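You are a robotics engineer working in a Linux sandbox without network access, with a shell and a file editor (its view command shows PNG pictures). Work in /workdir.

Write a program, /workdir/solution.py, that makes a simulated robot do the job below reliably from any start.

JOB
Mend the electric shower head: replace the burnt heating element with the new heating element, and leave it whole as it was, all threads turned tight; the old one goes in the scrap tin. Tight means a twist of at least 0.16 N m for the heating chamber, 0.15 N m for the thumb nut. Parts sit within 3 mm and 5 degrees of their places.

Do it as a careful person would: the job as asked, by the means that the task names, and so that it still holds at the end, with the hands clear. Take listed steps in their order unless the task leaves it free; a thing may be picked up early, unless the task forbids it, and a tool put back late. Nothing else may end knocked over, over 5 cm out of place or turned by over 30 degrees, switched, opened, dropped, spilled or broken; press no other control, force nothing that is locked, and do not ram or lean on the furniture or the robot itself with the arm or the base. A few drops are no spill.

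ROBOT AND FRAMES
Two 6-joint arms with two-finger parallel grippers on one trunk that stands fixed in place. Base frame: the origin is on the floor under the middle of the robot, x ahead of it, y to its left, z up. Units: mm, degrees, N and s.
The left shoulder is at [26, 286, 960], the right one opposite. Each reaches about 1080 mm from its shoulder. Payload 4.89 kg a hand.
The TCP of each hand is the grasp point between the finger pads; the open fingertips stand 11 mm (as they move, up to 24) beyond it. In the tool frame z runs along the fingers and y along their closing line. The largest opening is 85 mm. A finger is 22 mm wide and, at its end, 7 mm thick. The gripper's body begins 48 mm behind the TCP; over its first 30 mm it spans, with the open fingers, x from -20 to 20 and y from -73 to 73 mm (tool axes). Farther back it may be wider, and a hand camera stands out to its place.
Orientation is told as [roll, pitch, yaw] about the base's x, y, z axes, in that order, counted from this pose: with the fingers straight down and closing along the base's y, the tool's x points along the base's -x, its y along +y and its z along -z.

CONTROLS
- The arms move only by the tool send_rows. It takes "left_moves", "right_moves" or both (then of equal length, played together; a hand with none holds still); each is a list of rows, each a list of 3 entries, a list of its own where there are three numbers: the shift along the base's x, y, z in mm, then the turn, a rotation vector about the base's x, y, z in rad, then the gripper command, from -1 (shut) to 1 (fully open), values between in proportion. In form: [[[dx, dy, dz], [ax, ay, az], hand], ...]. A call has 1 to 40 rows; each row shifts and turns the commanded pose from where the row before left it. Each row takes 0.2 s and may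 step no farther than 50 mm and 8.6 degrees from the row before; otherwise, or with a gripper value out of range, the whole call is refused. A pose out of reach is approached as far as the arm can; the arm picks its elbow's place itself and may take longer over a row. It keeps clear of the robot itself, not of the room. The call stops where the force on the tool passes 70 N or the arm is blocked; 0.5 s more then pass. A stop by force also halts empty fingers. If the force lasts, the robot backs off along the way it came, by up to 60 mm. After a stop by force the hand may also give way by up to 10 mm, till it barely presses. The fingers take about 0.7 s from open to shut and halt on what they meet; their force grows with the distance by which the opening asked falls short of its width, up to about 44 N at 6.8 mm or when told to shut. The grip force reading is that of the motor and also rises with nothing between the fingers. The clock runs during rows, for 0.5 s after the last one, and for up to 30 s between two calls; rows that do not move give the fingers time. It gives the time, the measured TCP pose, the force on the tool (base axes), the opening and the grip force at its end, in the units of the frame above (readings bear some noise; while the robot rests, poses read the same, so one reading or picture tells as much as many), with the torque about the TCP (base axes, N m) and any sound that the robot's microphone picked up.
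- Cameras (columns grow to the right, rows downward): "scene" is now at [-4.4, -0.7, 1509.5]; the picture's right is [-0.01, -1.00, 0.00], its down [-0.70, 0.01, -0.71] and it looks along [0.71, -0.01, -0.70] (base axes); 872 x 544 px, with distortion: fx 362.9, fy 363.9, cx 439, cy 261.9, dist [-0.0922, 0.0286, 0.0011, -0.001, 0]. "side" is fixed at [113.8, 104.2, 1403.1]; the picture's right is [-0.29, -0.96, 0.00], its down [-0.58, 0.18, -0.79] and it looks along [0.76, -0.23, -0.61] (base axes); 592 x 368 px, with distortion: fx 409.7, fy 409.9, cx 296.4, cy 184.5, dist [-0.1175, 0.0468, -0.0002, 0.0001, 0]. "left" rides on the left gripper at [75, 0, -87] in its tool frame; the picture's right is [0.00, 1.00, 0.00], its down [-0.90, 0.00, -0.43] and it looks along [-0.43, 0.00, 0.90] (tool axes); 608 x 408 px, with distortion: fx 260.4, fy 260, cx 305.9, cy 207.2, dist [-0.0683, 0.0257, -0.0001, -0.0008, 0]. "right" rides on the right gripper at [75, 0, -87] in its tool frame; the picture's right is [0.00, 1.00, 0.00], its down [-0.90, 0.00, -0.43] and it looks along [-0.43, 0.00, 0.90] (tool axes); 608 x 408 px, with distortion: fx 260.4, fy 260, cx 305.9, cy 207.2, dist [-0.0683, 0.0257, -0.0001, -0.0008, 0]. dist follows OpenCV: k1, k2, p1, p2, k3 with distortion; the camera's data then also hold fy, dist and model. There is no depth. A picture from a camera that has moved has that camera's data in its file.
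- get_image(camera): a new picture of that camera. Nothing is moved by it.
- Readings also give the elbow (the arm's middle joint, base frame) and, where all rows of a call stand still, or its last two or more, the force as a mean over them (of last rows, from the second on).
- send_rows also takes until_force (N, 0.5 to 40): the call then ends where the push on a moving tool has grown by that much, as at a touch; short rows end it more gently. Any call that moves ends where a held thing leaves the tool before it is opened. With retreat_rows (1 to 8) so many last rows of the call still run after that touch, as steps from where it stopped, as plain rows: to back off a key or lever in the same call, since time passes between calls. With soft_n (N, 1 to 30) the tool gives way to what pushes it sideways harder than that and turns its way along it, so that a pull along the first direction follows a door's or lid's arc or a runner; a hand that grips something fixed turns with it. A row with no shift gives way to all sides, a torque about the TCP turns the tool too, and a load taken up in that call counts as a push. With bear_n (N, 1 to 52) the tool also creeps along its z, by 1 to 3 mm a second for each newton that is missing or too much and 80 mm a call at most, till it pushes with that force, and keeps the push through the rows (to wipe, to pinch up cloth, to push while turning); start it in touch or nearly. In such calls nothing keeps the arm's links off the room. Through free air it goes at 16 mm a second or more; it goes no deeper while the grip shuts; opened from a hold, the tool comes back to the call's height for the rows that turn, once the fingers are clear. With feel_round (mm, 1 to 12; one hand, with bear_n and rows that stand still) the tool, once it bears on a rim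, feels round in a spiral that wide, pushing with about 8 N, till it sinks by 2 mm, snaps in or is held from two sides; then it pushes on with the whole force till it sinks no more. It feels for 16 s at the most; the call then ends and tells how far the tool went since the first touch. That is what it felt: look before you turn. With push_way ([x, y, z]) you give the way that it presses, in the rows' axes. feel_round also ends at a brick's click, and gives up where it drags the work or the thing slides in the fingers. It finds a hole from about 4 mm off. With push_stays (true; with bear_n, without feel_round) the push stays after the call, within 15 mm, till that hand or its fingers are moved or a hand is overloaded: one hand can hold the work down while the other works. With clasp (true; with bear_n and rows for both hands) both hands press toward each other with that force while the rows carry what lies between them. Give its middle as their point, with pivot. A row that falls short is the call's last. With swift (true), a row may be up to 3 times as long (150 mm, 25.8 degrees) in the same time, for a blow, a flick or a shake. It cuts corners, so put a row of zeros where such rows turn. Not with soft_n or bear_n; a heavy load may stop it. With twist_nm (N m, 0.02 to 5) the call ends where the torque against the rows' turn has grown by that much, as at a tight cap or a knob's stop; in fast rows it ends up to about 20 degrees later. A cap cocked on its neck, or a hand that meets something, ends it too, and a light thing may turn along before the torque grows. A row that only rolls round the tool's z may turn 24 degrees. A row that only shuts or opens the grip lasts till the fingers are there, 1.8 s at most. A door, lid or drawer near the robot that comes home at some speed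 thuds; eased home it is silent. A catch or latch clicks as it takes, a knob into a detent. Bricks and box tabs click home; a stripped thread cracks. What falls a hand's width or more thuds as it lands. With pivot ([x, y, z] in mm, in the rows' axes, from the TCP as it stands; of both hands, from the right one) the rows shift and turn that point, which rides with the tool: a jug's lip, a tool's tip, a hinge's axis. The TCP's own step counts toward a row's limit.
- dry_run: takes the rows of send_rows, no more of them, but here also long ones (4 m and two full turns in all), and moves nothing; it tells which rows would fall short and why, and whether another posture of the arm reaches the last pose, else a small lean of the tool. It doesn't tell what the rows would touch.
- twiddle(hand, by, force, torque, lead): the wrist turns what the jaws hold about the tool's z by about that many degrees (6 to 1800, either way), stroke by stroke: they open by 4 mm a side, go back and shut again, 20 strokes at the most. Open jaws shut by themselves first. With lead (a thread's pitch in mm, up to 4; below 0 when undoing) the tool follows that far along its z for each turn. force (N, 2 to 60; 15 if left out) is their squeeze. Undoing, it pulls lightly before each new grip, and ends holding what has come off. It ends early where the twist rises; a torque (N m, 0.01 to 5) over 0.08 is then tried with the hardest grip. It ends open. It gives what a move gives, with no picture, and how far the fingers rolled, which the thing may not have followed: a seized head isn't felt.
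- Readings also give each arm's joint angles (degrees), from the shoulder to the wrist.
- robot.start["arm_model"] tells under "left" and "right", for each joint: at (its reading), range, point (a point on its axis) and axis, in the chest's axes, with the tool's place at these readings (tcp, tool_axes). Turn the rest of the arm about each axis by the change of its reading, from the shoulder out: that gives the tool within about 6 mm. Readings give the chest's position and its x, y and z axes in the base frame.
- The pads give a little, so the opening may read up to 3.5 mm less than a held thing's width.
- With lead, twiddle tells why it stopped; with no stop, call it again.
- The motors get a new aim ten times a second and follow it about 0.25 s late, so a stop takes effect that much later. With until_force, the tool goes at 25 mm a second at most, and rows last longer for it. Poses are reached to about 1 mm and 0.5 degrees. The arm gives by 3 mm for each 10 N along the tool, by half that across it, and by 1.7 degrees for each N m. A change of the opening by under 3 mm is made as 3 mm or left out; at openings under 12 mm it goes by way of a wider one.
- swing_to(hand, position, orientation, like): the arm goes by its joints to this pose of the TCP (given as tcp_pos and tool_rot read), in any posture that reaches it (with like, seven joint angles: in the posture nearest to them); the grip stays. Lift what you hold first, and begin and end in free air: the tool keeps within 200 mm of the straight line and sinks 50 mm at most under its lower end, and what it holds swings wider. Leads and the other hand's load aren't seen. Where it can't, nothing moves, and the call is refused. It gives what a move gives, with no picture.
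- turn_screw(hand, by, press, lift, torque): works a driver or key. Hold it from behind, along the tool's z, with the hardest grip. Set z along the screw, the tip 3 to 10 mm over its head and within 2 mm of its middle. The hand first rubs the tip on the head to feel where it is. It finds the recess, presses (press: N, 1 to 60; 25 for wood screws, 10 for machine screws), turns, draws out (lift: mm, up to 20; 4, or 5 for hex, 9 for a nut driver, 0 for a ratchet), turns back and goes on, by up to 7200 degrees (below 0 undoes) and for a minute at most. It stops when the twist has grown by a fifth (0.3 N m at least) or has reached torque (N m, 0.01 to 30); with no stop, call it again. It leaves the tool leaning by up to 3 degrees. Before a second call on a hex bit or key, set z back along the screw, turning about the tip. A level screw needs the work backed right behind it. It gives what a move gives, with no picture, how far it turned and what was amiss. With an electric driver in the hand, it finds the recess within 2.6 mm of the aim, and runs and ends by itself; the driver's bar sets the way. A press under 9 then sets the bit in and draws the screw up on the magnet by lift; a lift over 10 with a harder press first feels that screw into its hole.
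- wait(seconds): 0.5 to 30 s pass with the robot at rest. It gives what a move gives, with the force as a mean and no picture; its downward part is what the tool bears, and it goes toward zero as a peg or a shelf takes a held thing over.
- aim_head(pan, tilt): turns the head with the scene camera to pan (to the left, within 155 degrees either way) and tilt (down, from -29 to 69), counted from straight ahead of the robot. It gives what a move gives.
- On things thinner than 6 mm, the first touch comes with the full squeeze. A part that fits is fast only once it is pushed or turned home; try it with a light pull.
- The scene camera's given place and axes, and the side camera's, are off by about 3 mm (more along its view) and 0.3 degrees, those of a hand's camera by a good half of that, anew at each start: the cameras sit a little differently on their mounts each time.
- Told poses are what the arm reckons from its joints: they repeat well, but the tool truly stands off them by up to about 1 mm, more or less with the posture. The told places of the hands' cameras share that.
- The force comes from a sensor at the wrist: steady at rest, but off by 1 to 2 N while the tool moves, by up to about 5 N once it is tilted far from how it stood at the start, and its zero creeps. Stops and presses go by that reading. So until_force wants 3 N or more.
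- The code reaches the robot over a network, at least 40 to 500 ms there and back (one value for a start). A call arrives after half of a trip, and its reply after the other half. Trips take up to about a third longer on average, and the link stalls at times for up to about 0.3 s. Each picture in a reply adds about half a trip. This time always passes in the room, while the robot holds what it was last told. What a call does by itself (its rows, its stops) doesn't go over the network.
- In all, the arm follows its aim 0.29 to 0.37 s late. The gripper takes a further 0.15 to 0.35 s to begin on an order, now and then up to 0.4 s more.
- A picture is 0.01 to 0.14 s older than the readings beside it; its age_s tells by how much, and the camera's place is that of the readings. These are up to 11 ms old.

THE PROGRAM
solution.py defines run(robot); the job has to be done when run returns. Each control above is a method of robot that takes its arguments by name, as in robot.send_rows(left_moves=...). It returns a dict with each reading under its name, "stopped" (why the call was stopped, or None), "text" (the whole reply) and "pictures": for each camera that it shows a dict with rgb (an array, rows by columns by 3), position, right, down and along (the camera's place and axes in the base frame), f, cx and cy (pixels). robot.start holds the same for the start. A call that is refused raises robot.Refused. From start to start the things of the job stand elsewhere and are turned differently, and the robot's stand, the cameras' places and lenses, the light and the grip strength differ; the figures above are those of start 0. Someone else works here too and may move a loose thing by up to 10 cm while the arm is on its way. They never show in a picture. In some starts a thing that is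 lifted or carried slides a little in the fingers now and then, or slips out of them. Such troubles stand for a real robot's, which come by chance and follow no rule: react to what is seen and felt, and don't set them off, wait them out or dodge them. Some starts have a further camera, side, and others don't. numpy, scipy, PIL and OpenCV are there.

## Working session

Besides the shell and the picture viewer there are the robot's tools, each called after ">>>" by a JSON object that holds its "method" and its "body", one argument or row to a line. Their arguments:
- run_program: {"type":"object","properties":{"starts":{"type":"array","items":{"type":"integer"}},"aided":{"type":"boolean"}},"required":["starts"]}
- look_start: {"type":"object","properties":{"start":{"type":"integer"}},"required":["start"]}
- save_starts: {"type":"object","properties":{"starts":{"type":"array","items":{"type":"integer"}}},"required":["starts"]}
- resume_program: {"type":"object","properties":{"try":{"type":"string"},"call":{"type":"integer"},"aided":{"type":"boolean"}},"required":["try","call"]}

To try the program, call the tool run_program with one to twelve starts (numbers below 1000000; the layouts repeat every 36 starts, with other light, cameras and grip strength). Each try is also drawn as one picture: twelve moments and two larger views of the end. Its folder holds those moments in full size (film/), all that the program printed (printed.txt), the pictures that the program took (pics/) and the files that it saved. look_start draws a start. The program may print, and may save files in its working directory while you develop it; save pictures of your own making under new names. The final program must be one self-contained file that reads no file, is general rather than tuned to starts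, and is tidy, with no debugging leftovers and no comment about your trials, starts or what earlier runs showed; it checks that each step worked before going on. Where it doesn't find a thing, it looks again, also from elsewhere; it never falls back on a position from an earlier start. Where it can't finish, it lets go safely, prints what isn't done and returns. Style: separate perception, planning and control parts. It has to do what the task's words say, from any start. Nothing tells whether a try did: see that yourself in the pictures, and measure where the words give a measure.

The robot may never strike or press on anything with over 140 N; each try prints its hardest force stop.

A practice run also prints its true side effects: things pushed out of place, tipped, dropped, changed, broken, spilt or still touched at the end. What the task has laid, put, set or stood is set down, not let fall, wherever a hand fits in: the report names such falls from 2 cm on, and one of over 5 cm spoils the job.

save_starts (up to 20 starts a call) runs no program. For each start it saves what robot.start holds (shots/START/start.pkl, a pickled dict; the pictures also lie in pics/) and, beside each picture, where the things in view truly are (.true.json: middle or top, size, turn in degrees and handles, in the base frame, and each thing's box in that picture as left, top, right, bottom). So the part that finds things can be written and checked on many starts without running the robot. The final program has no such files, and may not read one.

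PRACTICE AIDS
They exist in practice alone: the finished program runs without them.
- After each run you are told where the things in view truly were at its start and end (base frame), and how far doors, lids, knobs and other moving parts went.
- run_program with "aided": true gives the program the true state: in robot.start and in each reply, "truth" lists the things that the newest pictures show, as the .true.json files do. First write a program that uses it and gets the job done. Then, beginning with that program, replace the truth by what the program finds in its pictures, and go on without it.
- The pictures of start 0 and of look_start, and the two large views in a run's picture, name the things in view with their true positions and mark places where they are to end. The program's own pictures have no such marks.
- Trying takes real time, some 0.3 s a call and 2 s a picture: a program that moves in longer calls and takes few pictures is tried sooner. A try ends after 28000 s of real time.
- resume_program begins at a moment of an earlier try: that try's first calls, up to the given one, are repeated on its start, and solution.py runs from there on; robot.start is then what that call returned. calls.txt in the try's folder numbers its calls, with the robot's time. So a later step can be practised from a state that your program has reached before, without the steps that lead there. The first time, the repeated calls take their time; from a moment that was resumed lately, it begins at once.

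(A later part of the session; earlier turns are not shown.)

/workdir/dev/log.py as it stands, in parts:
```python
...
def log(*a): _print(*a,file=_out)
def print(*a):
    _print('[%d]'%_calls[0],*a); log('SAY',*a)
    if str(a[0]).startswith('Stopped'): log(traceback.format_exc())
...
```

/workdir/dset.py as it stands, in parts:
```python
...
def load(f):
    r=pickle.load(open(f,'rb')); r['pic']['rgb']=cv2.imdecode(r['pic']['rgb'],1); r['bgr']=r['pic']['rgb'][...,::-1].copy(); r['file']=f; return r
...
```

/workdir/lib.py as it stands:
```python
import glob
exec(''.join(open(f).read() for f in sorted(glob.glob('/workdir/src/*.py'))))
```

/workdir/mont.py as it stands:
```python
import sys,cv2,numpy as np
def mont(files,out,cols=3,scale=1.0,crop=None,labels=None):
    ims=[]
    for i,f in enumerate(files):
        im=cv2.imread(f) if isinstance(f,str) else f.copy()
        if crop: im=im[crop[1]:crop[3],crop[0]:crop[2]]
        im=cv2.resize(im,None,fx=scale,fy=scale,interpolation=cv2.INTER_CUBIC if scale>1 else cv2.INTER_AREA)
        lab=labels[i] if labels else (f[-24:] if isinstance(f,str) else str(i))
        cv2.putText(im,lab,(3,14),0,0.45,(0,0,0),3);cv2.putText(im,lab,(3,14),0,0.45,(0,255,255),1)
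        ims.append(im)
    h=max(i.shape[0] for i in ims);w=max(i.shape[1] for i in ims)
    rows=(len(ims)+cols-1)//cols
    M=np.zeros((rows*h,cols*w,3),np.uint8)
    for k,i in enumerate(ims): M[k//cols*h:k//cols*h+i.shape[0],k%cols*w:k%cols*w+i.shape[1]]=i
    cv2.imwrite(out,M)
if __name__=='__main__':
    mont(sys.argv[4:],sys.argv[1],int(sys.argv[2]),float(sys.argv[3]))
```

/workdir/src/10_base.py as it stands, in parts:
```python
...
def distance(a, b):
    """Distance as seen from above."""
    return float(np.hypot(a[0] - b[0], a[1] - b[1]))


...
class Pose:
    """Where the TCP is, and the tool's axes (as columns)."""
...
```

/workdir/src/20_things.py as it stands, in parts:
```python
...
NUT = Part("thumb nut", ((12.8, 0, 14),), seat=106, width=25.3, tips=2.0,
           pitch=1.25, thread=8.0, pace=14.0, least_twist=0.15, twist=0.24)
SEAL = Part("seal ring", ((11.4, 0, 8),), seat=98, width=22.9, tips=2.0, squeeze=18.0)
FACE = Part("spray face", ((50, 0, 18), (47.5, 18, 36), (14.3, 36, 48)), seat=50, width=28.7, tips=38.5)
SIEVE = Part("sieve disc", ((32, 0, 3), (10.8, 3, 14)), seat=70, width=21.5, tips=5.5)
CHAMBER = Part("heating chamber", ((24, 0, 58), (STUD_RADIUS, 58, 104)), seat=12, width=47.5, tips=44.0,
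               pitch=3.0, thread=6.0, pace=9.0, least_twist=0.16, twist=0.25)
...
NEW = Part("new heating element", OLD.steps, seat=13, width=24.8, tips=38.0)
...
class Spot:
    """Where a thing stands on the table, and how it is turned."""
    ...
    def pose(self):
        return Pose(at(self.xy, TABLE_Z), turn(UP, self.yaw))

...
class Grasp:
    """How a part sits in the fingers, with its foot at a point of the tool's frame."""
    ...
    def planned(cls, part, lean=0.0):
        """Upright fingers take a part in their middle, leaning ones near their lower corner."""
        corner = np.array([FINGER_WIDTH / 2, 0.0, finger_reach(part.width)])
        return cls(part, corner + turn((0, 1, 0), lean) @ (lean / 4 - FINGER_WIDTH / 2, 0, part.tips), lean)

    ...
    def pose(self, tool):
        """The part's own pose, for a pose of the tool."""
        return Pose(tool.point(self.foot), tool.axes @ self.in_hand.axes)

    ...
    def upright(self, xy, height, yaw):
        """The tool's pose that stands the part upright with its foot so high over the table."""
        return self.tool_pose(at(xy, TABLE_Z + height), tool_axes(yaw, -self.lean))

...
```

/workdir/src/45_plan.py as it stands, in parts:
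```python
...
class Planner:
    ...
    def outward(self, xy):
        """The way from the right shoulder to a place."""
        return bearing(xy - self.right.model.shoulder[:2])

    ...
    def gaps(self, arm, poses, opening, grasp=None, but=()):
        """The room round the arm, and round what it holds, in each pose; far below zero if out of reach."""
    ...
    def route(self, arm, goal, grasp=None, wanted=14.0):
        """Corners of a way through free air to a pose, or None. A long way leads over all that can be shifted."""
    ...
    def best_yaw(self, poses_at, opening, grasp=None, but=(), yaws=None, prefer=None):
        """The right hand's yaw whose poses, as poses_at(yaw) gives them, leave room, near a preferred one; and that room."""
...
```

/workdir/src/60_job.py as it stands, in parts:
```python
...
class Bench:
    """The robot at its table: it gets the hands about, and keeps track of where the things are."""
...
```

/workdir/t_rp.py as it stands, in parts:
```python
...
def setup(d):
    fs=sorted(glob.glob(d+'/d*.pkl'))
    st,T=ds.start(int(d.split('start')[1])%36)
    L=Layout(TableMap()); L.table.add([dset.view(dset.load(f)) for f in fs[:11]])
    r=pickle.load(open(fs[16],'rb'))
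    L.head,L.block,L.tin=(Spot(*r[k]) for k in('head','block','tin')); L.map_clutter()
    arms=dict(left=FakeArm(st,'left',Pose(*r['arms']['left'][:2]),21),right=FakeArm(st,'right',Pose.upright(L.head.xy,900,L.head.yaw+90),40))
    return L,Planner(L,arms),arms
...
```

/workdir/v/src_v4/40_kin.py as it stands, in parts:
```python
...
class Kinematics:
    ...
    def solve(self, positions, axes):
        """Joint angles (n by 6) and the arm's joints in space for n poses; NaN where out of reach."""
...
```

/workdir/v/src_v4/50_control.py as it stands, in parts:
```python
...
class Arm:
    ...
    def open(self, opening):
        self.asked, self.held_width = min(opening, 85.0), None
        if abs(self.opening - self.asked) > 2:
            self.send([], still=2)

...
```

```bash
cd /workdir && cat dev/log.py && cat dev/fake.py && cat t_rp.py && cat sm.sh && cat ctx.sh && ls runs | tail -30
```

```text
# ---------------- dev: logging and data set ----------------
import pickle, sys, traceback, time
_n=[0]
_out=open('log.txt','w',buffering=1); _print=print
def log(*a): _print(*a,file=_out)
def print(*a):
    _print('[%d]'%_calls[0],*a); log('SAY',*a)
    if str(a[0]).startswith('Stopped'): log(traceback.format_exc())
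_init=Bench.__init__; _job=[]
def _keep(self,robot): _job.append(self); _init(self,robot)
Bench.__init__=_keep
def _where():
    f=sys._getframe(2); names=[]; part=''
    while f:
        s=f.f_locals.get('self')
        if type(s).__name__=='Repair' and f.f_code.co_name not in('run','go','<lambda>','persist','bring','look','pose_over','views_of'):
            names.append(f.f_code.co_name)
        p=f.f_locals.get('part')
        if isinstance(p,Part): part=p.name.split()[-1 if 'element' not in p.name else 0]+':'
        f=f.f_back
    return part+'/'.join(names[::-1])
_call=Rig.call; _last_truth={}; _calls=[0]
def _logged(self,control,**a):
    r=_call(self,control,**a); _calls[0]+=1
    h='left' if 'left_moves' in a else 'right'
    if control=='send_rows':
        rows=a[h+'_moves']; d=np.sum([x[0] for x in rows],0); w=np.degrees(np.sum([x[1] for x in rows],0))
        o=' '.join('%s=%s'%(k[:4],v) for k,v in a.items() if 'moves' not in k)
        st=r['stopped'] or ''
        st='TOUCH' if 'changed by as much' in st else 'TWIST' if 'torque grew' in st else st and 'STOP '+st[:230]
        s='%3d %.0f %s %s n%d %s %s g%.0f %s > p%s y%.0f F%s T%.2f w%.1f %s %s'%(_calls[0],r['time'],_where(),h[0].upper(),len(rows),'d%s'%d.round(1).tolist() if np.abs(d).max()>.05 else '','w%s'%w.round().astype(int).tolist() if np.abs(w).max()>.5 else '',(rows[-1][2]+1)*42.5,o,r[h+'_tcp_pos'],r[h+'_tool_rot'][2],r[h+'_wrist_force'],r[h+'_ft_torque'][2],r[h+'_gripper_width'],'HEARD '+str(r['heard']) if r.get('heard') else '',st)
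        log(' '.join(s.replace(', ',',').split()))
        odd=[k for k in r if not k.startswith(('time','left_','right_','chest','head','text','stopped','pictures','truth','heard','right joints','left joints'))]
        if odd: log('      ODD',{k:r[k] for k in odd})
    return r
Rig.call=_logged
_view=Rig.view; _truth={}
def _saved(self,camera,picture):
    v=_view(self,camera,picture); truth=self.readings.get('truth') or []
    v.truth={t['name']:t for t in truth}; _n[0]+=1; _truth.update(v.truth)
    job=_job[-1]
    L=job.layout; where=_where()
    rec=dict(camera=camera,where=where,pic={**picture,'rgb':cv2.imencode('.png',picture['rgb'])[1]},truth=v.truth,mount=self.mount,
        arms={h:(a.pose.position,a.pose.axes,a.opening,*a.balls()) for h,a in self.arms.items()},
        fitted=[p.name for p in L.fitted],laid={p.name:s.xy for p,s in L.laid.items()},held=job.grasp and job.grasp.part.name,foot=job.grasp and job.grasp.foot,
        head=L.head and (L.head.xy,L.head.yaw),block=L.block and (L.block.xy,L.block.yaw),tin=L.tin and (L.tin.xy,L.tin.yaw),hold=bool(job.left.held_width))
    pickle.dump(rec,open('d%03d.pkl'%_n[0],'wb'))
    line=''
    for name,t in v.truth.items():
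        c=np.array(t.get('centre',t.get('top')),float); old=_last_truth.get(name)
        if job.grasp and name==job.grasp.part.name:
            p=self.arms['right'].pose; line+=' | HELD foot %s tilt %s spin %s'%(((c-p.position)@p.axes+[0,0,job.grasp.part.height/2]).round(1).tolist(),t.get('tilt'),round(wrap(t.get('yaw',0)-p.yaw)))
        elif old is not None and (np.abs(old[0]-c)[:2 if 'tin' in name else 3].max()>1.5 or abs((old[1] or 0)-(t.get('tilt') or 0))>2):
            line+=' | NOW %s %s tilt %s yaw %s'%(name,c.tolist(),t.get('tilt'),t.get('yaw'))
        _last_truth[name]=(c,t.get('tilt'))
    log(('%3d PIC d%03d %s %s%s'%(_calls[0],_n[0],camera,where,line)).replace(', ',','))
    return v
Rig.view=_saved
def _fmt(x):
    if isinstance(x,Spot):
        best=min(_truth.values(),key=lambda t:distance(t.get('centre',t.get('top')),x.xy),default=None)
        return 'Spot(%.1f,%.1f,%.1f)'%(*x.xy,x.yaw)+(' true %s %s %s'%(best['name'],best.get('centre',best.get('top'))[:2],best.get('yaw')) if best else '')
    if isinstance(x,Grasp): return 'foot%s'%x.foot.round(1).tolist()
    if isinstance(x,tuple): return ' '.join(_fmt(y) for y in x)
    if isinstance(x,np.ndarray): return str(x.round(4).tolist())
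    return '%.1f'%x if isinstance(x,float) else str(x)
_depth=[0]
def _spy(name):
    f=globals()[name]
    def g(*a,**k):
        t=time.process_time(); _depth[0]+=1
        try: r=f(*a,**k)
        finally: _depth[0]-=1
        if not _depth[0]: log(('    = %s %s (%.1fs)'%(name,_fmt(r),time.process_time()-t)).replace(', ',','))
        return r
    globals()[name]=g
for _name in ('find_near','find_within','find_head','calibrate','find_held','find_seated','lies_in_tin'): _spy(_name)

# ---------------- dev: troubles made on purpose ----------------
import os
_start=int(os.getcwd().rsplit('start',1)[-1]) if 'start' in os.getcwd() else 0
_FAKE=eval(open('/workdir/dev/fake_plan.txt').read()).get(_start,())
log('FAKE',_start,_FAKE)
_release=Bench.release_head; _done=set()
def _push(self):
    if 'head' in _FAKE and 'head' not in _done and self.left.held_width and OLD in self.layout.in_tin:
        _done.add('head'); d=_FAKE['head']; way=heading(self.planner.outward(self.layout.head.xy)+d[1])*d[0]
        self.left.follow(self.left.model.glide(self.left.aim,self.left.aim.shifted(at(way,0)),5.0))
    _release(self)
Bench.release_head=_push
_lay=Repair.lay_aside
def _lay2(self,part):
    _lay(self,part); key='far '+part.name
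    if key in _FAKE and key not in _done:
        _done.add(key); spot=self.layout.laid[part]; out=self.planner.outward(spot.xy); g=Grasp.planned(part,25.0)
        reach=distance(spot.xy,self.right.model.shoulder); posts=self.layout.obstacles(but=(part,))
        c=[xy for xy in grid(spot.xy,200,200,8).reshape(-1,2) if 925<distance(xy,self.right.model.shoulder)<990 and (np.linalg.norm(posts[:,:2]-xy,axis=1)-posts[:,2]).min()>part.radius+25 and self.layout.table.room_at(xy)[0]>part.radius+20]
        if not c: return log('no far place')
        xy=min(c,key=lambda xy:distance(xy,spot.xy)); self.right.open(part.width+24)
        yaw,_=self.planner.best_yaw(lambda yaw:[g.upright(p,h,yaw) for p in(spot.xy,xy) for h in(0,50)],part.width+24,but=(part,))
        self.go(g.upright(spot.xy,50,yaw)); self.close_on(g,spot,0); self.layout.take(part); self.rise(16+part.hang,6.0)
        self.go(self.grasp.upright(xy,20,yaw)); self.right.feel(self.grasp.upright(xy,-9,yaw),3.5,2.5); self.let_go(part.height+10); self.layout.laid[part]=spot
        log('FAKE moved',part.name,spot.xy,xy)
Repair.lay_aside=_lay2
if 'short' in _FAKE:
    _in=Planner.in_reach
    Planner.in_reach=lambda self,xy,h:_in(self,xy+_FAKE['short']*heading(self.outward(xy)),h)
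_go=Bench.go
def _go2(self,goal):
    w=_where(); key=self.grasp and 'slip '+self.grasp.part.name
    if key in _FAKE and key not in _done and _FAKE[key][0] in w and distance(goal.position,self.right.aim.position)>40:
        _done.add(key); right=self.right; poses=[]; here=right.aim
        for c in self.planner.route(right,goal,self.grasp): poses+=right.model.glide(here,c,32.0); here=c
        far=[distance(p.position,right.aim.position)/distance(goal.position,right.aim.position) for p in poses]
        k=next(i for i,f in enumerate(far) if f>=_FAKE[key][1])
        if k: right.follow(poses[:k])
        right.held_width=None; right.asked=self.grasp.part.width+10; right.follow(poses[k:k+3]); right.grip(0)
        right.held_width=None
        raise Setback('FAKE slip')
    _go(self,goal)
Bench.go=_go2
import dset,glob,sys,pickle,ds,time
from lib import *
from mont import mont
class FakeArm:
    def __init__(s,st,h,pose,opening): s.model=Kinematics(st,h); s.pose=s.aim=pose; s.opening=opening
    def balls(s):
        c,r=s.model.balls(s.pose.position,s.pose.axes,s.opening); return c[0],r
def setup(d):
    fs=sorted(glob.glob(d+'/d*.pkl'))
    st,T=ds.start(int(d.split('start')[1])%36)
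    L=Layout(TableMap()); L.table.add([dset.view(dset.load(f)) for f in fs[:11]])
    r=pickle.load(open(fs[16],'rb'))
    L.head,L.block,L.tin=(Spot(*r[k]) for k in('head','block','tin')); L.map_clutter()
    arms=dict(left=FakeArm(st,'left',Pose(*r['arms']['left'][:2]),21),right=FakeArm(st,'right',Pose.upright(L.head.xy,900,L.head.yaw+90),40))
    return L,Planner(L,arms),arms
def picture(L,P,arms):
    M=L.table; im=np.dstack([M.bare*70+M.top*40,M.top*50+(M.room>0)*40,M.top*40]).astype(np.uint8); k=2.5
    im=cv2.resize(im,None,fx=k,fy=k,interpolation=cv2.INTER_NEAREST)
    px=lambda xy:(int((xy[1]+1150)/5*k),int((xy[0]-200)/5*k))
    for c,r in zip(*arms['left'].balls()):
        if c[2]-r<1000: cv2.circle(im,px(c),int(r/5*k),(200,120,60),1)
    for x,y,r,t in L.obstacles(): cv2.circle(im,px((x,y)),max(int(r/5*k),1),(0,200,255) if t<900 else (0,0,255),1)
    for R in(805,905): cv2.circle(im,px(P.right.model.shoulder),int(R/5*k),(255,255,255),1)
    c=px(L.head.xy); im=cv2.copyMakeBorder(im,300,300,300,300,0)[c[1]+120:c[1]+480,c[0]+120:c[0]+480]
    return np.ascontiguousarray(im[::-1,::-1])
if __name__=='__main__':
    ims=[];lab=[]
    for d in sorted(glob.glob('runs/%s_start*'%sys.argv[1])):
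        if len(glob.glob(d+'/d*.pkl'))<20: continue
        L,P,arms=setup(d); t=time.time()
        for p in (NUT,SEAL,FACE,SIEVE,CHAMBER):
            L.take(p); L.laid[p]=P.resting_place(Grasp.centred(p))
        print(d[9:],[int(distance(s.xy,P.right.model.shoulder)) for s in L.laid.values()],[int(distance(s.xy,L.head.xy)) for s in L.laid.values()],'%.1fs'%(time.time()-t),flush=True)
        ims.append(picture(L,P,arms)); lab.append(d[14:])
    mont(ims,'v/m1.png',4,1,None,lab)
#!/bin/bash
# sm.sh RUN: one summary per try
cd /workdir; for r in runs/$1_start*; do echo "== ${r#runs/} $(tail -1 $r/calls.txt|cut -d' ' -f1,2) seated: $(grep '= find_seated' $r/log.txt | awk '{print $3}' | tr '\n' ' ')tin: $(grep '= lies_in' $r/log.txt | awk '{print substr($3,1,1)}' | tr -d '\n') None: $(grep -o '= find_[a-z]* None' $r/log.txt | cut -c8-11 | tr '\n' ',') wind $(grep -c wind_in $r/log.txt) pecks $(grep 'lower_into_place R' $r/log.txt | grep -c 'unti=4') $(grep 'tighten R' $r/log.txt | awk '{for(i=1;i<=NF;i++) if($i ~ /^T-?[0-9]/) t=$i; split($3,a,":"); last[a[1]]=t; n[a[1]]++} END{for(k in last) printf "%s %s n%d; ",k,last[k],n[k]}') $(grep -o 'HEARD.*' $r/log.txt | cut -c7-30 | tr -d ' '| tr '\n' ',') $(grep -c SAY $r/log.txt)say $(grep -c STOP $r/log.txt)stop"; done
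#!/bin/bash
# ctx.sh RUN from to [width]
awk -v a=$2 -v b=$3 '/^ *[0-9]+ /{n=$1} n>=a && n<=b' /workdir/runs/$1/log.txt | grep -v -E '^(Traceback|  File|    [a-z~^]|During|Setback|Failure|Blocked|$)' | sed -E 's/ F\[[^]]*\] T[-0-9.]+//; s/ (true .*) \([0-9.]+s\)/ \1/' | cut -c1-${4:-200}
020_start19
020_start20
020_start27
020_start34
020_start6
020_start8
021_start200
021_start201
021_start202
021_start203
021_start204
021_start205
021_start206
021_start207
021_start208
021_start209
021_start210
021_start8
022_start0
022_start1
022_start10
022_start108
022_start18
022_start19
022_start2
022_start20
022_start4
022_start5
022_start7
022_start9
```

```bash
cd /workdir && ./sm.sh 022; grep -n "SAY\|FAKE" runs/022_start20/log.txt | head -20; grep -n "FAKE\|SAY" runs/022_start7/log.txt | head; tail -5 runs/022_start20/log.txt | cut -c1-250
```

```text
== 022_start0 439 939.2 seated: -2.0 0.2 0.6 0.3 -0.5 0.7 tin: T None:  wind 3 pecks 6 nut T0.29 n18; chamber T0.29 n4;  pop,snap, 1say 0stop
== 022_start1 406 848.0 seated: 1.3 -0.7 0.3 0.0 -0.6 0.0 tin: T None:  wind 0 pecks 6 nut T0.28 n12; chamber T0.27 n4;  pop,snap,thud, 2say 0stop
== 022_start10 516 1128.7 seated: -0.1 -0.2 1.7 tin: T None: near,with,with,with,with,with,with,near,with,with,with,with,with,with,near,with,near,with,with,with,with,with,with,with,near,with,with,with,with,with,with,near,near,near,near,near,near,near,near,near,near,near,near,near,near,near,near,near,near,near,with,near,with,with,with,with,with,with, wind 3 pecks 3 chamber T0.28 n4;  thud,thud,pop,snap,thud, 9say 0stop
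== 022_start108 379 809.3 seated: 1.6 0.2 0.9 0.4 0.3 -0.5 tin: T None:  wind 3 pecks 6 nut T0.26 n12; chamber T0.29 n4;  pop,snap, 0say 0stop
== 022_start18 438 932.5 seated: 0.2 -0.0 0.8 0.8 2.2 -2.0 tin: FT None: near,head, wind 0 pecks 6 nut T0.24 n17; chamber T0.29 n4;  pop,snap, 2say 0stop
== 022_start19 394 913.4 seated: 0.6 -0.2 0.6 -0.2 -0.4 0.8 tin: T None:  wind 0 pecks 7 nut T0.31 n10; chamber T0.28 n5;  pop,snap, 1say 1stop
== 022_start2 422 878.6 seated: -0.2 0.1 1.0 0.6 0.1 -1.1 tin: T None:  wind 2 pecks 6 nut T0.26 n11; chamber T0.25 n4;  thud,pop,snap,thud, 3say 0stop
== 022_start20 339 692.7 seated: 0.7 -0.5 1.2 0.5 1.1 tin: FT None: near,head,near, wind 3 pecks 5 chamber T0.28 n5;  pop,snap, 8say 0stop
== 022_start4 389 792.7 seated: 5.5 tin:  None: with,with,with,with,near,with,with,with,with,with,with,near,with,with,with,with,with,with,with,near,with,with,with,with,with,with,with,near,with,with,with,with,with,with,with,near,with,with,with,with,with,with,with,near,with,with,with,with,with,with,with,near,with,with,with,with,with,with,with,near,with,with,with,with,with,with,with,near,with,with,with,with,with,with,with,with,with,with,with,with,with, wind 0 pecks 0   4say 1stop
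== 022_start5 210 439.1 seated: tin: FF None: near,near,near,near,near, wind 0 pecks 0  pop, 7say 0stop
== 022_start7 451 942.3 seated: 1.5 0.1 1.3 0.1 -1.1 0.5 tin: T None: near,head,head, wind 3 pecks 8 nut T0.25 n12; chamber T0.26 n4;  pop,snap, 2say 0stop
== 022_start9 420 943.7 seated: tin: T None: with,with,with,near,near,with,with,near,with,near,near,with,near,near,with,near,with,with,with,with,near,with,with,with,near,with,with,with,with,with,with,near,with,with,with,near,with,near,with,with,with,near,with,near,with,with,with,near,near,with,with,with,near,with,with,with,near,with,near,with,with,with,near,near,near,with,near,near,with, wind 0 pecks 0  pop,thud,thud,thud, 7say 0stop
1:FAKE 20 {'head': (70, 0), 'far thumb nut': 1}
112:FAKE moved thumb nut [777.05741317 -83.40174679] [905.05741317 -43.40174679]
259:SAY Setback: the shower head's pipe was not where it had been.
409:SAY Setback: the right hand has no free way.
413:SAY Setback: the right hand has no free way.
414:SAY Setback: the right hand has no free way.
415:SAY Setback: the right hand has no free way.
416:SAY Setback: the right hand has no free way.
417:SAY Setback: the right hand has no free way.
418:SAY Stopped: the right hand has no free way. Not done: put back the thumb nut.
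1:FAKE 7 {'head': (80, 20), 'far seal ring': 1}
128:SAY Setback: the right hand has no free way.
298:SAY Setback: the shower head's pipe was not where it had been.
    ~~~~~~~~~~~~^^^^^^^^^^^^^^^^^^^^^^^^^^^
  File "solution.py", line 1546, in persist
    raise Failure(setback)
<run_path>.Failure: the right hand has no free way
```

```bash
cd /workdir && cat lib.py dset.py; sed -n 400,418p runs/022_start20/log.txt | cut -c1-220; cat > t_lean.py <<'EOF'
from t_rp import *
d='runs/022_start20'
L,P,arms=setup(d)
fs=sorted(glob.glob(d+'/d*.pkl')); r=pickle.load(open(fs[-1],'rb'))
L.head=Spot(*r['head']); L.fitted=[NEW,CHAMBER,SIEVE,FACE,SEAL]; L.in_block=[]
L.laid={NUT:Spot(r['laid']['thumb nut'])}
for h in arms: arms[h].pose=arms[h].aim=Pose(*r['arms'][h][:2]); arms[h].opening=r['arms'][h][2]
arms['left'].pose=Bench.LEFT_REST
spot=L.laid[NUT]; print(spot, L.head, arms['right'].pose.position, arms['right'].pose.yaw, P.outward(spot.xy), distance(spot.xy,P.right.model.shoulder))
for lean in (0,15,25,35):
  g=Grasp.planned(NUT,lean); clear=NUT.height+52
  for yaw in range(-60,91,30):
    ps=[g.upright(spot.xy,lift,yaw) for lift in (0,20,clear-NUT.hang)]
    print(lean,yaw,P.gaps(P.right,ps,49,but=(NUT,)).round(),P.gaps(P.right,ps[-1:],49).round(), P.route(P.right,ps[-1]) is not None, ps[0].position.round(), ps[0].axes[:,2].round(2))
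EOF
python3 t_lean.py
```

```text
import glob
exec(''.join(open(f).read() for f in sorted(glob.glob('/workdir/src/*.py'))))
import pickle, glob, cv2, numpy as np, os
def load(f):
    r=pickle.load(open(f,'rb')); r['pic']['rgb']=cv2.imdecode(r['pic']['rgb'],1); r['bgr']=r['pic']['rgb'][...,::-1].copy(); r['file']=f; return r
def files(run): return sorted(glob.glob('runs/%s*/d*.pkl'%run))
def view(r,L=None):
    import lib
    L=L or lib
    arms={h:(L.Pose(a[0],a[1]),a[2],a[3],a[4]) for h,a in r['arms'].items()}
    return L.View(r['pic'],arms,r['camera'] if r['camera'] in arms else None)
def crop(r,v,point,half,size=360):
    u=v.project(np.array(point,float)); s=size/2/half
    M=np.array([[s,0,size/2-s*u[0]],[0,s,size/2-s*u[1]]])
    return cv2.warpAffine(r['bgr'],M,(size,size),flags=cv2.INTER_CUBIC),M
331 PIC d054 right ring:put_on/leave_fitted | NOW seal ring [824.0,11.0,842.0] tilt 0 yaw -4.0
    = find_seated 1.1 (0.0s)
332 678 nut:pick_up R n2 g49 > p[823.6,9.8,897.9] y104 F[-1.2,0.9,-1.5] T0.01 w49.6
333 680 nut:pick_up/over_part/hover/_go2 R n9 d[-46.6,-92.7,-92.0] g49 > p[777.1,-83.4,806.3] y104 F[-0.6,0.8,-1.3] T0.03 w49.6
334 PIC d055 right nut:pick_up/over_part/hover
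    = find_near None (0.0s)
335 684 nut:pick_up/over_part/hover/seek_thing/seek/_go2 R n14 d[-27.2,-12.7,154.0] w[0,0,-79] g49 > p[749.7,-96.2,960.1] y25 F[-1.2,0.9,-1.7] T0.02 w49.6
336 PIC d056 right nut:pick_up/over_part/hover/seek_thing/seek
    = find_within Spot(906.5,-43.8,-0.0) true thumb nut [906.0,-43.0] 69.0 (0.2s)
SAY Setback: the right hand has no free way.
337 686 get_clear/_push/release_head L n2 g40 > p[730.2,5.5,776.4] y3 F[1.7,-0.3,-0.7] T0.10 w40.0
338 689 get_clear/_push/release_head L n10 d[-66.8,-4.1,120.2] g40 > p[663.5,1.6,896.2] y3 F[1.8,0.0,-1.0] T0.06 w40.0
339 693 get_clear/_push/release_head L n14 d[-213.3,419.1,183.1] w[-2,48,-3] g40 > p[449.6,420.3,1079.6] y-0 F[-0.7,-0.8,-0.8] T-0.01 w40.0
SAY Setback: the right hand has no free way.
SAY Setback: the right hand has no free way.
SAY Setback: the right hand has no free way.
SAY Setback: the right hand has no free way.
SAY Setback: the right hand has no free way.
SAY Stopped: the right hand has no free way. Not done: put back the thumb nut.
Spot(xy=array([777.05741317, -83.40174679]), yaw=0.0) Spot(xy=array([823.52893516,  10.00814573]), yaw=np.float64(-179.02979225395842)) [749.7 -96.2 960.1] 25.09965093450404 25.14304054045842 792.2203855825009
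0 -60 [ 2.  5. 11.] [11.] True [777. -83. 766.] [ 0.  0. -1.]
0 -30 [-11.  -8.   7.] [7.] True [777. -83. 766.] [ 0.  0. -1.]
0 0 [-2.  0.  9.] [9.] True [777. -83. 766.] [ 0.  0. -1.]
0 30 [19. 19. 22.] [22.] True [777. -83. 766.] [ 0.  0. -1.]
0 60 [21. 37. 41.] [33.] True [777. -83. 766.] [ 0.  0. -1.]
0 90 [21. 23. 26.] [26.] True [777. -83. 766.] [ 0.  0. -1.]
15 -60 [-10.  -6.   5.] [5.] True [776. -81. 768.] [ 0.13 -0.22 -0.97]
15 -30 [-11.  -8.   7.] [7.] True [775. -82. 768.] [ 0.22 -0.13 -0.97]
15 0 [ 8. 11. 15.] [15.] True [774. -83. 768.] [ 0.26  0.   -0.97]
15 30 [28. 28. 28.] [28.] True [775. -85. 768.] [ 0.22  0.13 -0.97]
15 60 [43. 43. 43.] [34.] True [776. -86. 768.] [ 0.13  0.22 -0.97]
15 90 [31. 31. 31.] [31.] True [777. -86. 768.] [ 0.    0.26 -0.97]
25 -60 [-15. -12.   0.] [0.] True [775. -79. 769.] [ 0.21 -0.37 -0.91]
25 -30 [-9. -6.  6.] [6.] True [773. -81. 769.] [ 0.37 -0.21 -0.91]
25 0 [16. 17. 19.] [19.] True [772. -83. 769.] [ 0.42  0.   -0.91]
25 30 [28. 28. 28.] [28.] True [773. -86. 769.] [ 0.37  0.21 -0.91]
25 60 [43. 43. 43.] [34.] True [775. -88. 769.] [ 0.21  0.37 -0.91]
25 90 [31. 31. 31.] [31.] True [777. -88. 769.] [ 0.    0.42 -0.91]
35 -60 [-21. -18.  -3.] [-3.] False [773. -77. 768.] [ 0.29 -0.5  -0.82]
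35 -30 [-6. -3.  4.] [4.] True [771. -80. 768.] [ 0.5  -0.29 -0.82]
35 0 [19. 19. 19.] [19.] True [770. -83. 768.] [ 0.57  0.   -0.82]
35 30 [28. 28. 28.] [28.] True [771. -87. 768.] [ 0.5   0.29 -0.82]
35 60 [43. 43. 43.] [34.] True [773. -90. 768.] [ 0.29  0.5  -0.82]
35 90 [32. 32. 32.] [32.] True [777. -91. 768.] [ 0.    0.57 -0.82]
```

```bash
cd /workdir && sed -i "s/L.laid={NUT:Spot(r\['laid'\]\['thumb nut'\])}/L.laid={NUT:Spot(np.array([906.5,-43.8]))}/" t_lean.py && python3 t_lean.py
```

```text
Spot(xy=array([906.5, -43.8]), yaw=0.0) Spot(xy=array([823.52893516,  10.00814573]), yaw=np.float64(-179.02979225395842)) [749.7 -96.2 960.1] 25.09965093450404 23.958721250541192 926.422149994267
0 -60 [-999. -999. -999.] [-999.] False [906. -44. 766.] [ 0.  0. -1.]
0 -30 [-999. -999. -999.] [-999.] False [906. -44. 766.] [ 0.  0. -1.]
0 0 [-999. -999. -999.] [-999.] False [906. -44. 766.] [ 0.  0. -1.]
0 30 [-999. -999. -999.] [-999.] False [906. -44. 766.] [ 0.  0. -1.]
0 60 [-999. -999. -999.] [-999.] False [906. -44. 766.] [ 0.  0. -1.]
0 90 [-999. -999. -999.] [-999.] False [906. -44. 766.] [ 0.  0. -1.]
15 -60 [-999. -999. -999.] [-999.] False [905. -41. 768.] [ 0.13 -0.22 -0.97]
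15 -30 [-29. -18.   1.] [1.] True [904. -42. 768.] [ 0.22 -0.13 -0.97]
15 0 [-6.  5.  8.] [8.] True [904. -44. 768.] [ 0.26  0.   -0.97]
15 30 [-16. -13.  -1.] [-1.] False [904. -45. 768.] [ 0.22  0.13 -0.97]
15 60 [-13. -10.   4.] [4.] True [905. -46. 768.] [ 0.13  0.22 -0.97]
15 90 [ 9. 11. 14.] [14.] True [906. -47. 768.] [ 0.    0.26 -0.97]
25 -60 [-999. -999. -999.] [-999.] False [904. -39. 769.] [ 0.21 -0.37 -0.91]
25 -30 [-27. -18.  -8.] [-8.] False [902. -41. 769.] [ 0.37 -0.21 -0.91]
25 0 [-14.  -4.   2.] [2.] True [901. -44. 769.] [ 0.42  0.   -0.91]
25 30 [-19. -16.  -5.] [-5.] False [902. -46. 769.] [ 0.37  0.21 -0.91]
25 60 [-9. -7.  5.] [5.] True [904. -48. 769.] [ 0.21  0.37 -0.91]
25 90 [15. 15. 15.] [15.] True [906. -49. 769.] [ 0.    0.42 -0.91]
35 -60 [-999. -999. -999.] [-999.] False [903. -38. 768.] [ 0.29 -0.5  -0.82]
35 -30 [-44. -28. -10.] [-10.] False [900. -40. 768.] [ 0.5  -0.29 -0.82]
35 0 [-21. -12.  -4.] [-4.] False [899. -44. 768.] [ 0.57  0.   -0.82]
35 30 [-22. -20.  -7.] [-7.] False [900. -47. 768.] [ 0.5   0.29 -0.82]
35 60 [-5. -2.  5.] [5.] True [903. -50. 768.] [ 0.29  0.5  -0.82]
35 90 [15. 15. 15.] [15.] True [906. -51. 768.] [ 0.    0.57 -0.82]
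```

```bash
cd /workdir && cat >> t_lean.py <<'EOF'
g=Grasp.planned(NUT,25.0)
f=lambda yaw:[g.upright(spot.xy,lift,yaw) for lift in (0,20,clear-NUT.hang)]
yaw,room=P.best_yaw(f,49,but=(NUT,),prefer=25.1); print(yaw,room,P.gaps(P.right,f(yaw),49),P.route(P.right,f(yaw)[-1]))
for yaw in range(-180,180,15): print(yaw,P.gaps(P.right,f(yaw),49,but=(NUT,)).round(),P.route(P.right,f(yaw)[-1]) is not None, P.right.model.solve(f(yaw)[-1].position,f(yaw)[-1].axes)[0].round())
EOF
python3 t_lean.py | tail -25
```

```text
100.1 17.741981277366094 [ 8.97258948 17.15334172 17.74198128] None
-180 [-999. -999. -999.] False [[  14.   nan   nan   nan   84. -167.]]
-165 [-999. -999. -999.] False [[  16.   nan   nan   nan   90. -179.]]
-150 [-999. -999. -999.] False [[ 17.  nan  nan  nan  95. 168.]]
-135 [-999. -999. -999.] False [[ 19.  nan  nan  nan 101. 156.]]
-120 [-999. -999. -999.] False [[ 20.  nan  nan  nan 106. 143.]]
-105 [-999. -999. -999.] False [[ 21.  nan  nan  nan 110. 129.]]
-90 [-999. -999. -999.] False [[ 22.  nan  nan  nan 113. 114.]]
-75 [-999. -999. -999.] False [[ 22.  nan  nan  nan 115.  98.]]
-60 [-999. -999. -999.] False [[ 22.  81.  10.  94. 115.  81.]]
-45 [-27.  -9.  -0.] False [[ 22.  71.  31. 113. 113.  65.]]
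-30 [-27. -18.  -8.] False [[ 21.  67.  42. 125. 109.  48.]]
-15 [-27.  -7.   7.] True [[ 19.  64.  49. 134. 104.  32.]]
0 [-14.  -4.   2.] True [[ 18.  62.  54. 140.  97.  16.]]
15 [-17. -14.  -4.] False [[ 16.  61.  57. 143.  90.   1.]]
30 [-19. -16.  -5.] False [[ 14.  61.  57. 142.  83. -15.]]
45 [-18. -16.  -1.] False [[ 12.  61.  55. 138.  77. -31.]]
60 [-9. -7.  5.] True [[ 11.  62.  51. 131.  71. -47.]]
75 [ 3.  6. 11.] True [[  9.  65.  45. 121.  67. -63.]]
90 [15. 15. 15.] True [[  9.  69.  34. 108.  65. -80.]]
105 [  19.   19. -999.] False [[  9.  77.  16.  90.  65. -97.]]
120 [-999. -999. -999.] False [[   9.   nan   nan   nan   67. -113.]]
135 [-999. -999. -999.] False [[  10.   nan   nan   nan   70. -128.]]
150 [-999. -999. -999.] False [[  11.   nan   nan   nan   74. -142.]]
165 [-999. -999. -999.] False [[  13.   nan   nan   nan   79. -155.]]
```

```bash
cd /workdir && ls runs | sed 's/_start.*//' | uniq -c | tr '\n' ' '; echo; grep -l "" runs/*/log.txt | wc -l; cat slides.py; grep -H "slipped\|left the tool\|leaves the tool\|no longer" runs/*/log.txt runs/*/printed.txt | cut -c1-200 | head -30
```

```text
      1 003       1 004       1 005       1 006       1 007       1 008       1 009       1 010       1 011       1 012       1 013       4 014       1 015      12 016      12 020      12 021      12 022 
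48
import sys,glob,re
for f in sorted(glob.glob('runs/%s*/log.txt'%sys.argv[1])):
    last=None; out=[]
    for l in open(f):
        m=re.search(r'PIC (d\d+) \w+ (\S*).*HELD (.*?) local \[(.*?)\] tilt (\S+) yaw (-?\d+)',l)
        if m:
            v=[float(x) for x in m[4].split(',')]+[float(m[5]),float(m[6])]; key=(m[3],m[2].split('/')[0])
            if last and last[0]==key and int(m[1][1:])-last[2]<3:
                d=[a-b for a,b in zip(v,last[1])]; d[4]=(d[4]+180)%360-180
                if max(map(abs,d[:3]))>1.6 or abs(d[4])>2 or (abs(d[3])>1 and 'scrap' not in m[2]): out.append('%s %s d%s'%(m[1],m[3].split()[-1 if 'element' not in m[3] else 0],[round(x,1) for x in d]))
            last=(key,v,int(m[1][1:]))
        if 'HEARD' in l and 'snap' not in l: out.append(l[:70]+l[l.index('HEARD'):][:50].strip())
    print(f.split('/')[1],' ; '.join(out))
    print('     pecks',' '.join('%s%s'%(re.search(r'PECK (.*?) \[',l)[1].split()[-1 if 'element' not in l else 0],l.split(']')[-1].rstrip()) for l in open(f) if l.startswith('PECK')))
runs/016_start13/log.txt: 99  216.8 bring(face)/lay_aside(face) R n13 d[108.0, -132.0, -116.0] w[0, 0, 0] g0  -> p[877.8, -265.8, 818.7] r[-0.3, 0.2, -47.2] F[-0.1, -0.2, 0.7] Tz0.03 w0.0  STOP stoppe
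runs/022_start19/log.txt:234 549 chamber:put_on/over_head/_go2 R n19 d[131.3,95.6,65.1] w[0,0,102] g0 > p[692.4,-155.7,906.6] y86 F[-0.8,0.4,0.3] T0.00 w18.5 STOP stopped in row 5 (right hand): the he
runs/022_start19/log.txt:SAY Setback: what the right hand held has slipped out.
runs/022_start4/log.txt:158 338 chamber:take_off/rise R n4 d[0.0,0.0,46.4] g0 > p[815.3,-224.2,888.2] y170 F[-0.3,0.1,-0.3] T-0.02 w29.6 STOP stopped in row 4 (right hand): the held thing left the too
runs/022_start4/log.txt:SAY Setback: what the right hand held has slipped out.
runs/022_start19/printed.txt:[234] Setback: what the right hand held has slipped out.
runs/022_start4/printed.txt:[158] Setback: what the right hand held has slipped out.
```

```bash
cd /workdir && ./ctx.sh 022_start19 228 245 330; echo; ./ctx.sh 022_start4 152 166 330; echo; grep -n -B8 -A4 "^ 99 " runs/016_start13/log.txt | cut -c1-330
```

```text
228 534 chamber:pick_up R n2 g72 > p[816.1,-65.8,847.9] y65 w71.3
229 537 chamber:pick_up/over_part/hover/_go2 R n6 d[-130.9,-95.5,48.0] w[0,0,15] g72 > p[686.0,-161.4,895.7] y80 w71.3
230 PIC d039 right chamber:pick_up/over_part/hover
    = find_near Spot(685.3,-161.9,85.6) true heating chamber [685.0,-162.0] -153.0
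231 543 chamber:pick_up/close_on R n19 d[0.0,0.2,-90.3] g72 unti=8.0 > p[685.2,-161.9,804.8] y80 w71.3
232 546 chamber:pick_up/close_on R n2 g0 > p[685.1,-161.9,804.8] y80 w47.5
233 547 chamber:pick_up/rise R n3 d[0.0,0.0,16.0] g0 > p[684.7,-161.5,820.8] y80 w47.5
234 549 chamber:put_on/over_head/_go2 R n19 d[131.3,95.6,65.1] w[0,0,102] g0 > p[692.4,-155.7,906.6] y86 w18.5 STOP stopped in row 5 (right hand): the held thing left the tool; the commanded pose is now the measured one
SAY Setback: what the right hand held has slipped out.
235 551 get_clear R n2 g64 > p[692.4,-155.6,906.7] y86 w63.6
236 554 chamber:locate/seek_thing/seek/_go2 R n10 d[-27.7,-11.5,53.4] w[0,0,-63] g64 > p[664.4,-167.0,960.2] y23 w63.6
237 PIC d040 right chamber:locate/seek_thing/seek | NOW heating chamber [660.0,-174.0,792.0] tilt 0 yaw -80.0
    = find_within Spot(660.4,-174.6,0.8) true heating chamber [660.0,-174.0] -80.0
238 557 chamber:pick_up R n2 g72 > p[664.4,-166.7,960.2] y23 w71.5
239 559 chamber:pick_up/over_part/hover/_go2 R n4 d[-4.3,-7.4,-64.0] w[0,0,30] g72 > p[659.9,-174.3,896.1] y53 w71.5
240 PIC d041 right chamber:pick_up/over_part/hover
    = find_near Spot(660.6,-174.3,1.2) true heating chamber [660.0,-174.0] -80.0
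241 564 chamber:pick_up/close_on R n19 d[0.2,0.2,-90.3] g72 unti=8.0 > p[660.4,-174.1,805.7] y52 w71.5
242 567 chamber:pick_up/close_on R n2 g0 > p[660.4,-174.1,805.8] y52 w47.5
243 568 chamber:pick_up/rise R n3 d[0.0,0.0,16.0] g0 > p[660.2,-174.1,820.7] y52 w47.5
244 574 chamber:put_on/over_head/_go2 R n22 d[155.9,108.0,66.1] w[0,0,129] g0 > p[816.6,-66.7,887.8] y-178 w47.3
245 PIC d042 right chamber:put_on/over_head | HELD foot [-0.6,0.3,66.8] tilt 0 spin -133
    = find_held foot[0.5,0.2,66.6] (0.1s)
    = find_near Spot(816.5,-65.8,173.4) true new heating element [816.0,-66.0] -7.0

152 325 chamber:take_off/unscrew/regrip/close_on R n2 g0 > p[816.1,-224.1,823.9] y-161 w47.7
153 330 chamber:take_off/unscrew R n19 d[0.0,0.0,2.8] w[0,0,332] g0 > p[815.7,-224.3,825.1] y170 w47.7
154 331 chamber:take_off/unscrew R n4 d[0.0,0.0,1.5] g0 > p[815.9,-224.4,826.4] y170 w47.7
155 333 chamber:take_off/unscrew R n4 d[0.0,0.0,1.5] g0 > p[815.7,-224.5,827.7] y170 w47.7
156 334 chamber:take_off/unscrew R n4 d[0.0,0.0,1.5] g0 > p[815.6,-224.3,829.9] y170 w47.7
157 336 chamber:take_off R n6 d[0.0,0.0,12.0] g0 > p[815.6,-224.4,841.5] y170 w47.7
158 338 chamber:take_off/rise R n4 d[0.0,0.0,46.4] g0 > p[815.3,-224.2,888.2] y170 w29.6 STOP stopped in row 4 (right hand): the held thing left the tool; the commanded pose is now the measured one
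SAY Setback: what the right hand held has slipped out.
159 340 get_clear R n2 g64 > p[815.4,-224.2,888.1] y170 w64.0
160 PIC d028 right chamber:locate
    = find_seated 5.5 (0.0s)
161 341 chamber:take_off/over_head/_go2 R n1 d[0.3,-0.2,9.8] g66 > p[815.1,-224.3,898.3] y170 w64.0
162 PIC d029 right chamber:take_off/over_head
    = find_near Spot(815.5,-224.4,171.5) true heating chamber [815.0,-225.0] -95.0
163 342 chamber:take_off/unscrew/regrip R n2 g62 > p[815.2,-224.3,898.1] y170 w61.0
164 346 chamber:take_off/unscrew/regrip R n16 w[0,0,-332] g62 > p[815.1,-224.4,898.2] y-161 w61.0
165 348 chamber:take_off/unscrew/regrip R n3 g62 > p[815.1,-224.4,898.2] y-161 w61.0
166 352 chamber:take_off/unscrew/regrip/close_on R n17 d[-0.0,-0.0,-80.3] g62 unti=8.0 > p[815.5,-224.7,818.5] y-161 w61.0

93- 91  200.8 bring(face)/take_off(face)/over_head(face) R n7 d[0.0, 108.0, 98.0] w[0, 0, 0] g39  -> p[769.6, -132.8, 898.6] r[-0.3, 0.0, -47.2] F[-0.4, 0.1, 0.3] Tz0.00 w39.1  
94- 92  203.0 bring(face)/take_off(face)/over_head(face) R n2 d[0.0, 0.0, 0.0] w[0, 0, 0] g47  -> p[769.6, -133.0, 898.4] r[-0.2, 0.1, -47.2] F[0.0, 0.2, 0.5] Tz0.00 w47.2  
95- 93    PIC d020 right bring(face)/take_off(face)/over_head(face)
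96- 94  206.5 bring(face)/take_off(face)/close_on(face) R n10 d[-0.4, 0.0, -45.5] w[0, 0, 0] g47 {'until_force': 8.0} -> p[770.0, -132.9, 852.1] r[-0.2, 0.1, -47.2] F[-0.4, -0.1, 0.9] Tz0.01 w47.2  
97- 95  208.3 bring(face)/take_off(face)/close_on(face) R n2 d[0.0, 0.0, 0.0] w[0, 0, 0] g0  -> p[770.1, -132.9, 852.4] r[-0.2, 0.1, -47.2] F[-0.6, 0.1, 1.4] Tz0.02 w28.8  
98- 96  210.4 bring(face)/take_off(face) R n6 d[0.0, 0.0, 12.0] w[0, 0, 0] g0  -> p[769.9, -133.1, 864.4] r[-0.2, 0.1, -47.2] F[-0.2, 0.4, 0.0] Tz0.00 w28.8  
99- 97  212.6 bring(face)/take_off(face)/rise R n6 d[0.0, 0.0, 70.0] w[0, 0, 0] g0  -> p[769.8, -133.2, 934.1] r[-0.2, 0.1, -47.2] F[-0.4, -0.5, -0.1] Tz0.01 w28.8  
100- 98    PIC d021 right bring(face)/take_off(face) | HELD spray face local [-0.1, 0.4, -0.4] tilt 0 yaw 18
101: 99  216.8 bring(face)/lay_aside(face) R n13 d[108.0, -132.0, -116.0] w[0, 0, 0] g0  -> p[877.8, -265.8, 818.7] r[-0.3, 0.2, -47.2] F[-0.1, -0.2, 0.7] Tz0.03 w0.0  STOP stopped in row 13 (right hand): the held thing left the tool; the commanded pose is now the measured one
102-Traceback (most recent call last):
103-  File "solution.py", line 1333, in run
104-    try: job.run()
105-         ~~~~~~~^^
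```

```bash
cd /workdir && cat > t_sl.py <<'EOF'
import glob,re,collections
import numpy as np
cnt=collections.Counter(); tot=0
for f in sorted(glob.glob('runs/02*/log.txt')):
    out=[]
    for l in open(f):
        m=re.search(r'PIC (d\d+) \w+ (\w+):(\S*).*HELD foot \[(.*?)\] tilt (\S+) spin (-?\d+)',l)
        if m and 'scrap' not in m[3] and 'FAKE' not in l:
            v=np.array([float(x) for x in m[4].split(',')]); part=m[2]
            hang={'nut':26.2,'ring':26.4,'face':62.5,'disc':30,'chamber':65.6,'new':62.3,'burnt':62.3}[part]
            if abs(v[0])>2.2 or abs(v[2]-hang)>2.2 or float(m[5])>2: out.append('%s/%s %s t%s'%(part,m[3].split('/')[0][:4],(v-[0,0,hang]).round(1).tolist(),m[5]))
    if out: print(f.split('/')[1],' ; '.join(out)[:400])
EOF
python3 t_sl.py
```

```text
020_start108 ring/put_ [2.7, -1.2, -0.8] t0
020_start17 face/lay_ [-1.2, 0.9, 5.0] t0 ; chamber/put_ [1.8, -0.1, 3.1] t0
020_start20 ring/put_ [-0.5, 0.4, -1.6] t3
020_start27 chamber/put_ [0.6, -0.1, 3.8] t0
022_start0 chamber/_lay [2.9, -0.2, 3.2] t0 ; new/plug [-1.0, 0.1, 3.5] t0 ; new/plug [-0.9, 0.3, 4.3] t0
022_start1 ring/put_ [-0.4, -0.6, -0.6] t180 ; ring/put_ [0.0, 0.9, -0.7] t180
022_start10 ring/_lay [0.1, 0.1, -0.9] t180 ; chamber/_lay [0.6, 0.0, 6.7] t0
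022_start108 disc/put_ [0.2, -0.9, -2.7] t0 ; face/put_ [-0.2, -0.1, 3.4] t0
022_start18 face/_lay [12.6, 0.2, 0.6] t0
022_start2 face/put_ [-1.3, 0.1, 4.6] t0 ; face/put_ [-1.7, 0.9, 4.8] t0
022_start7 ring/_lay [6.8, -0.4, 2.0] t0
```

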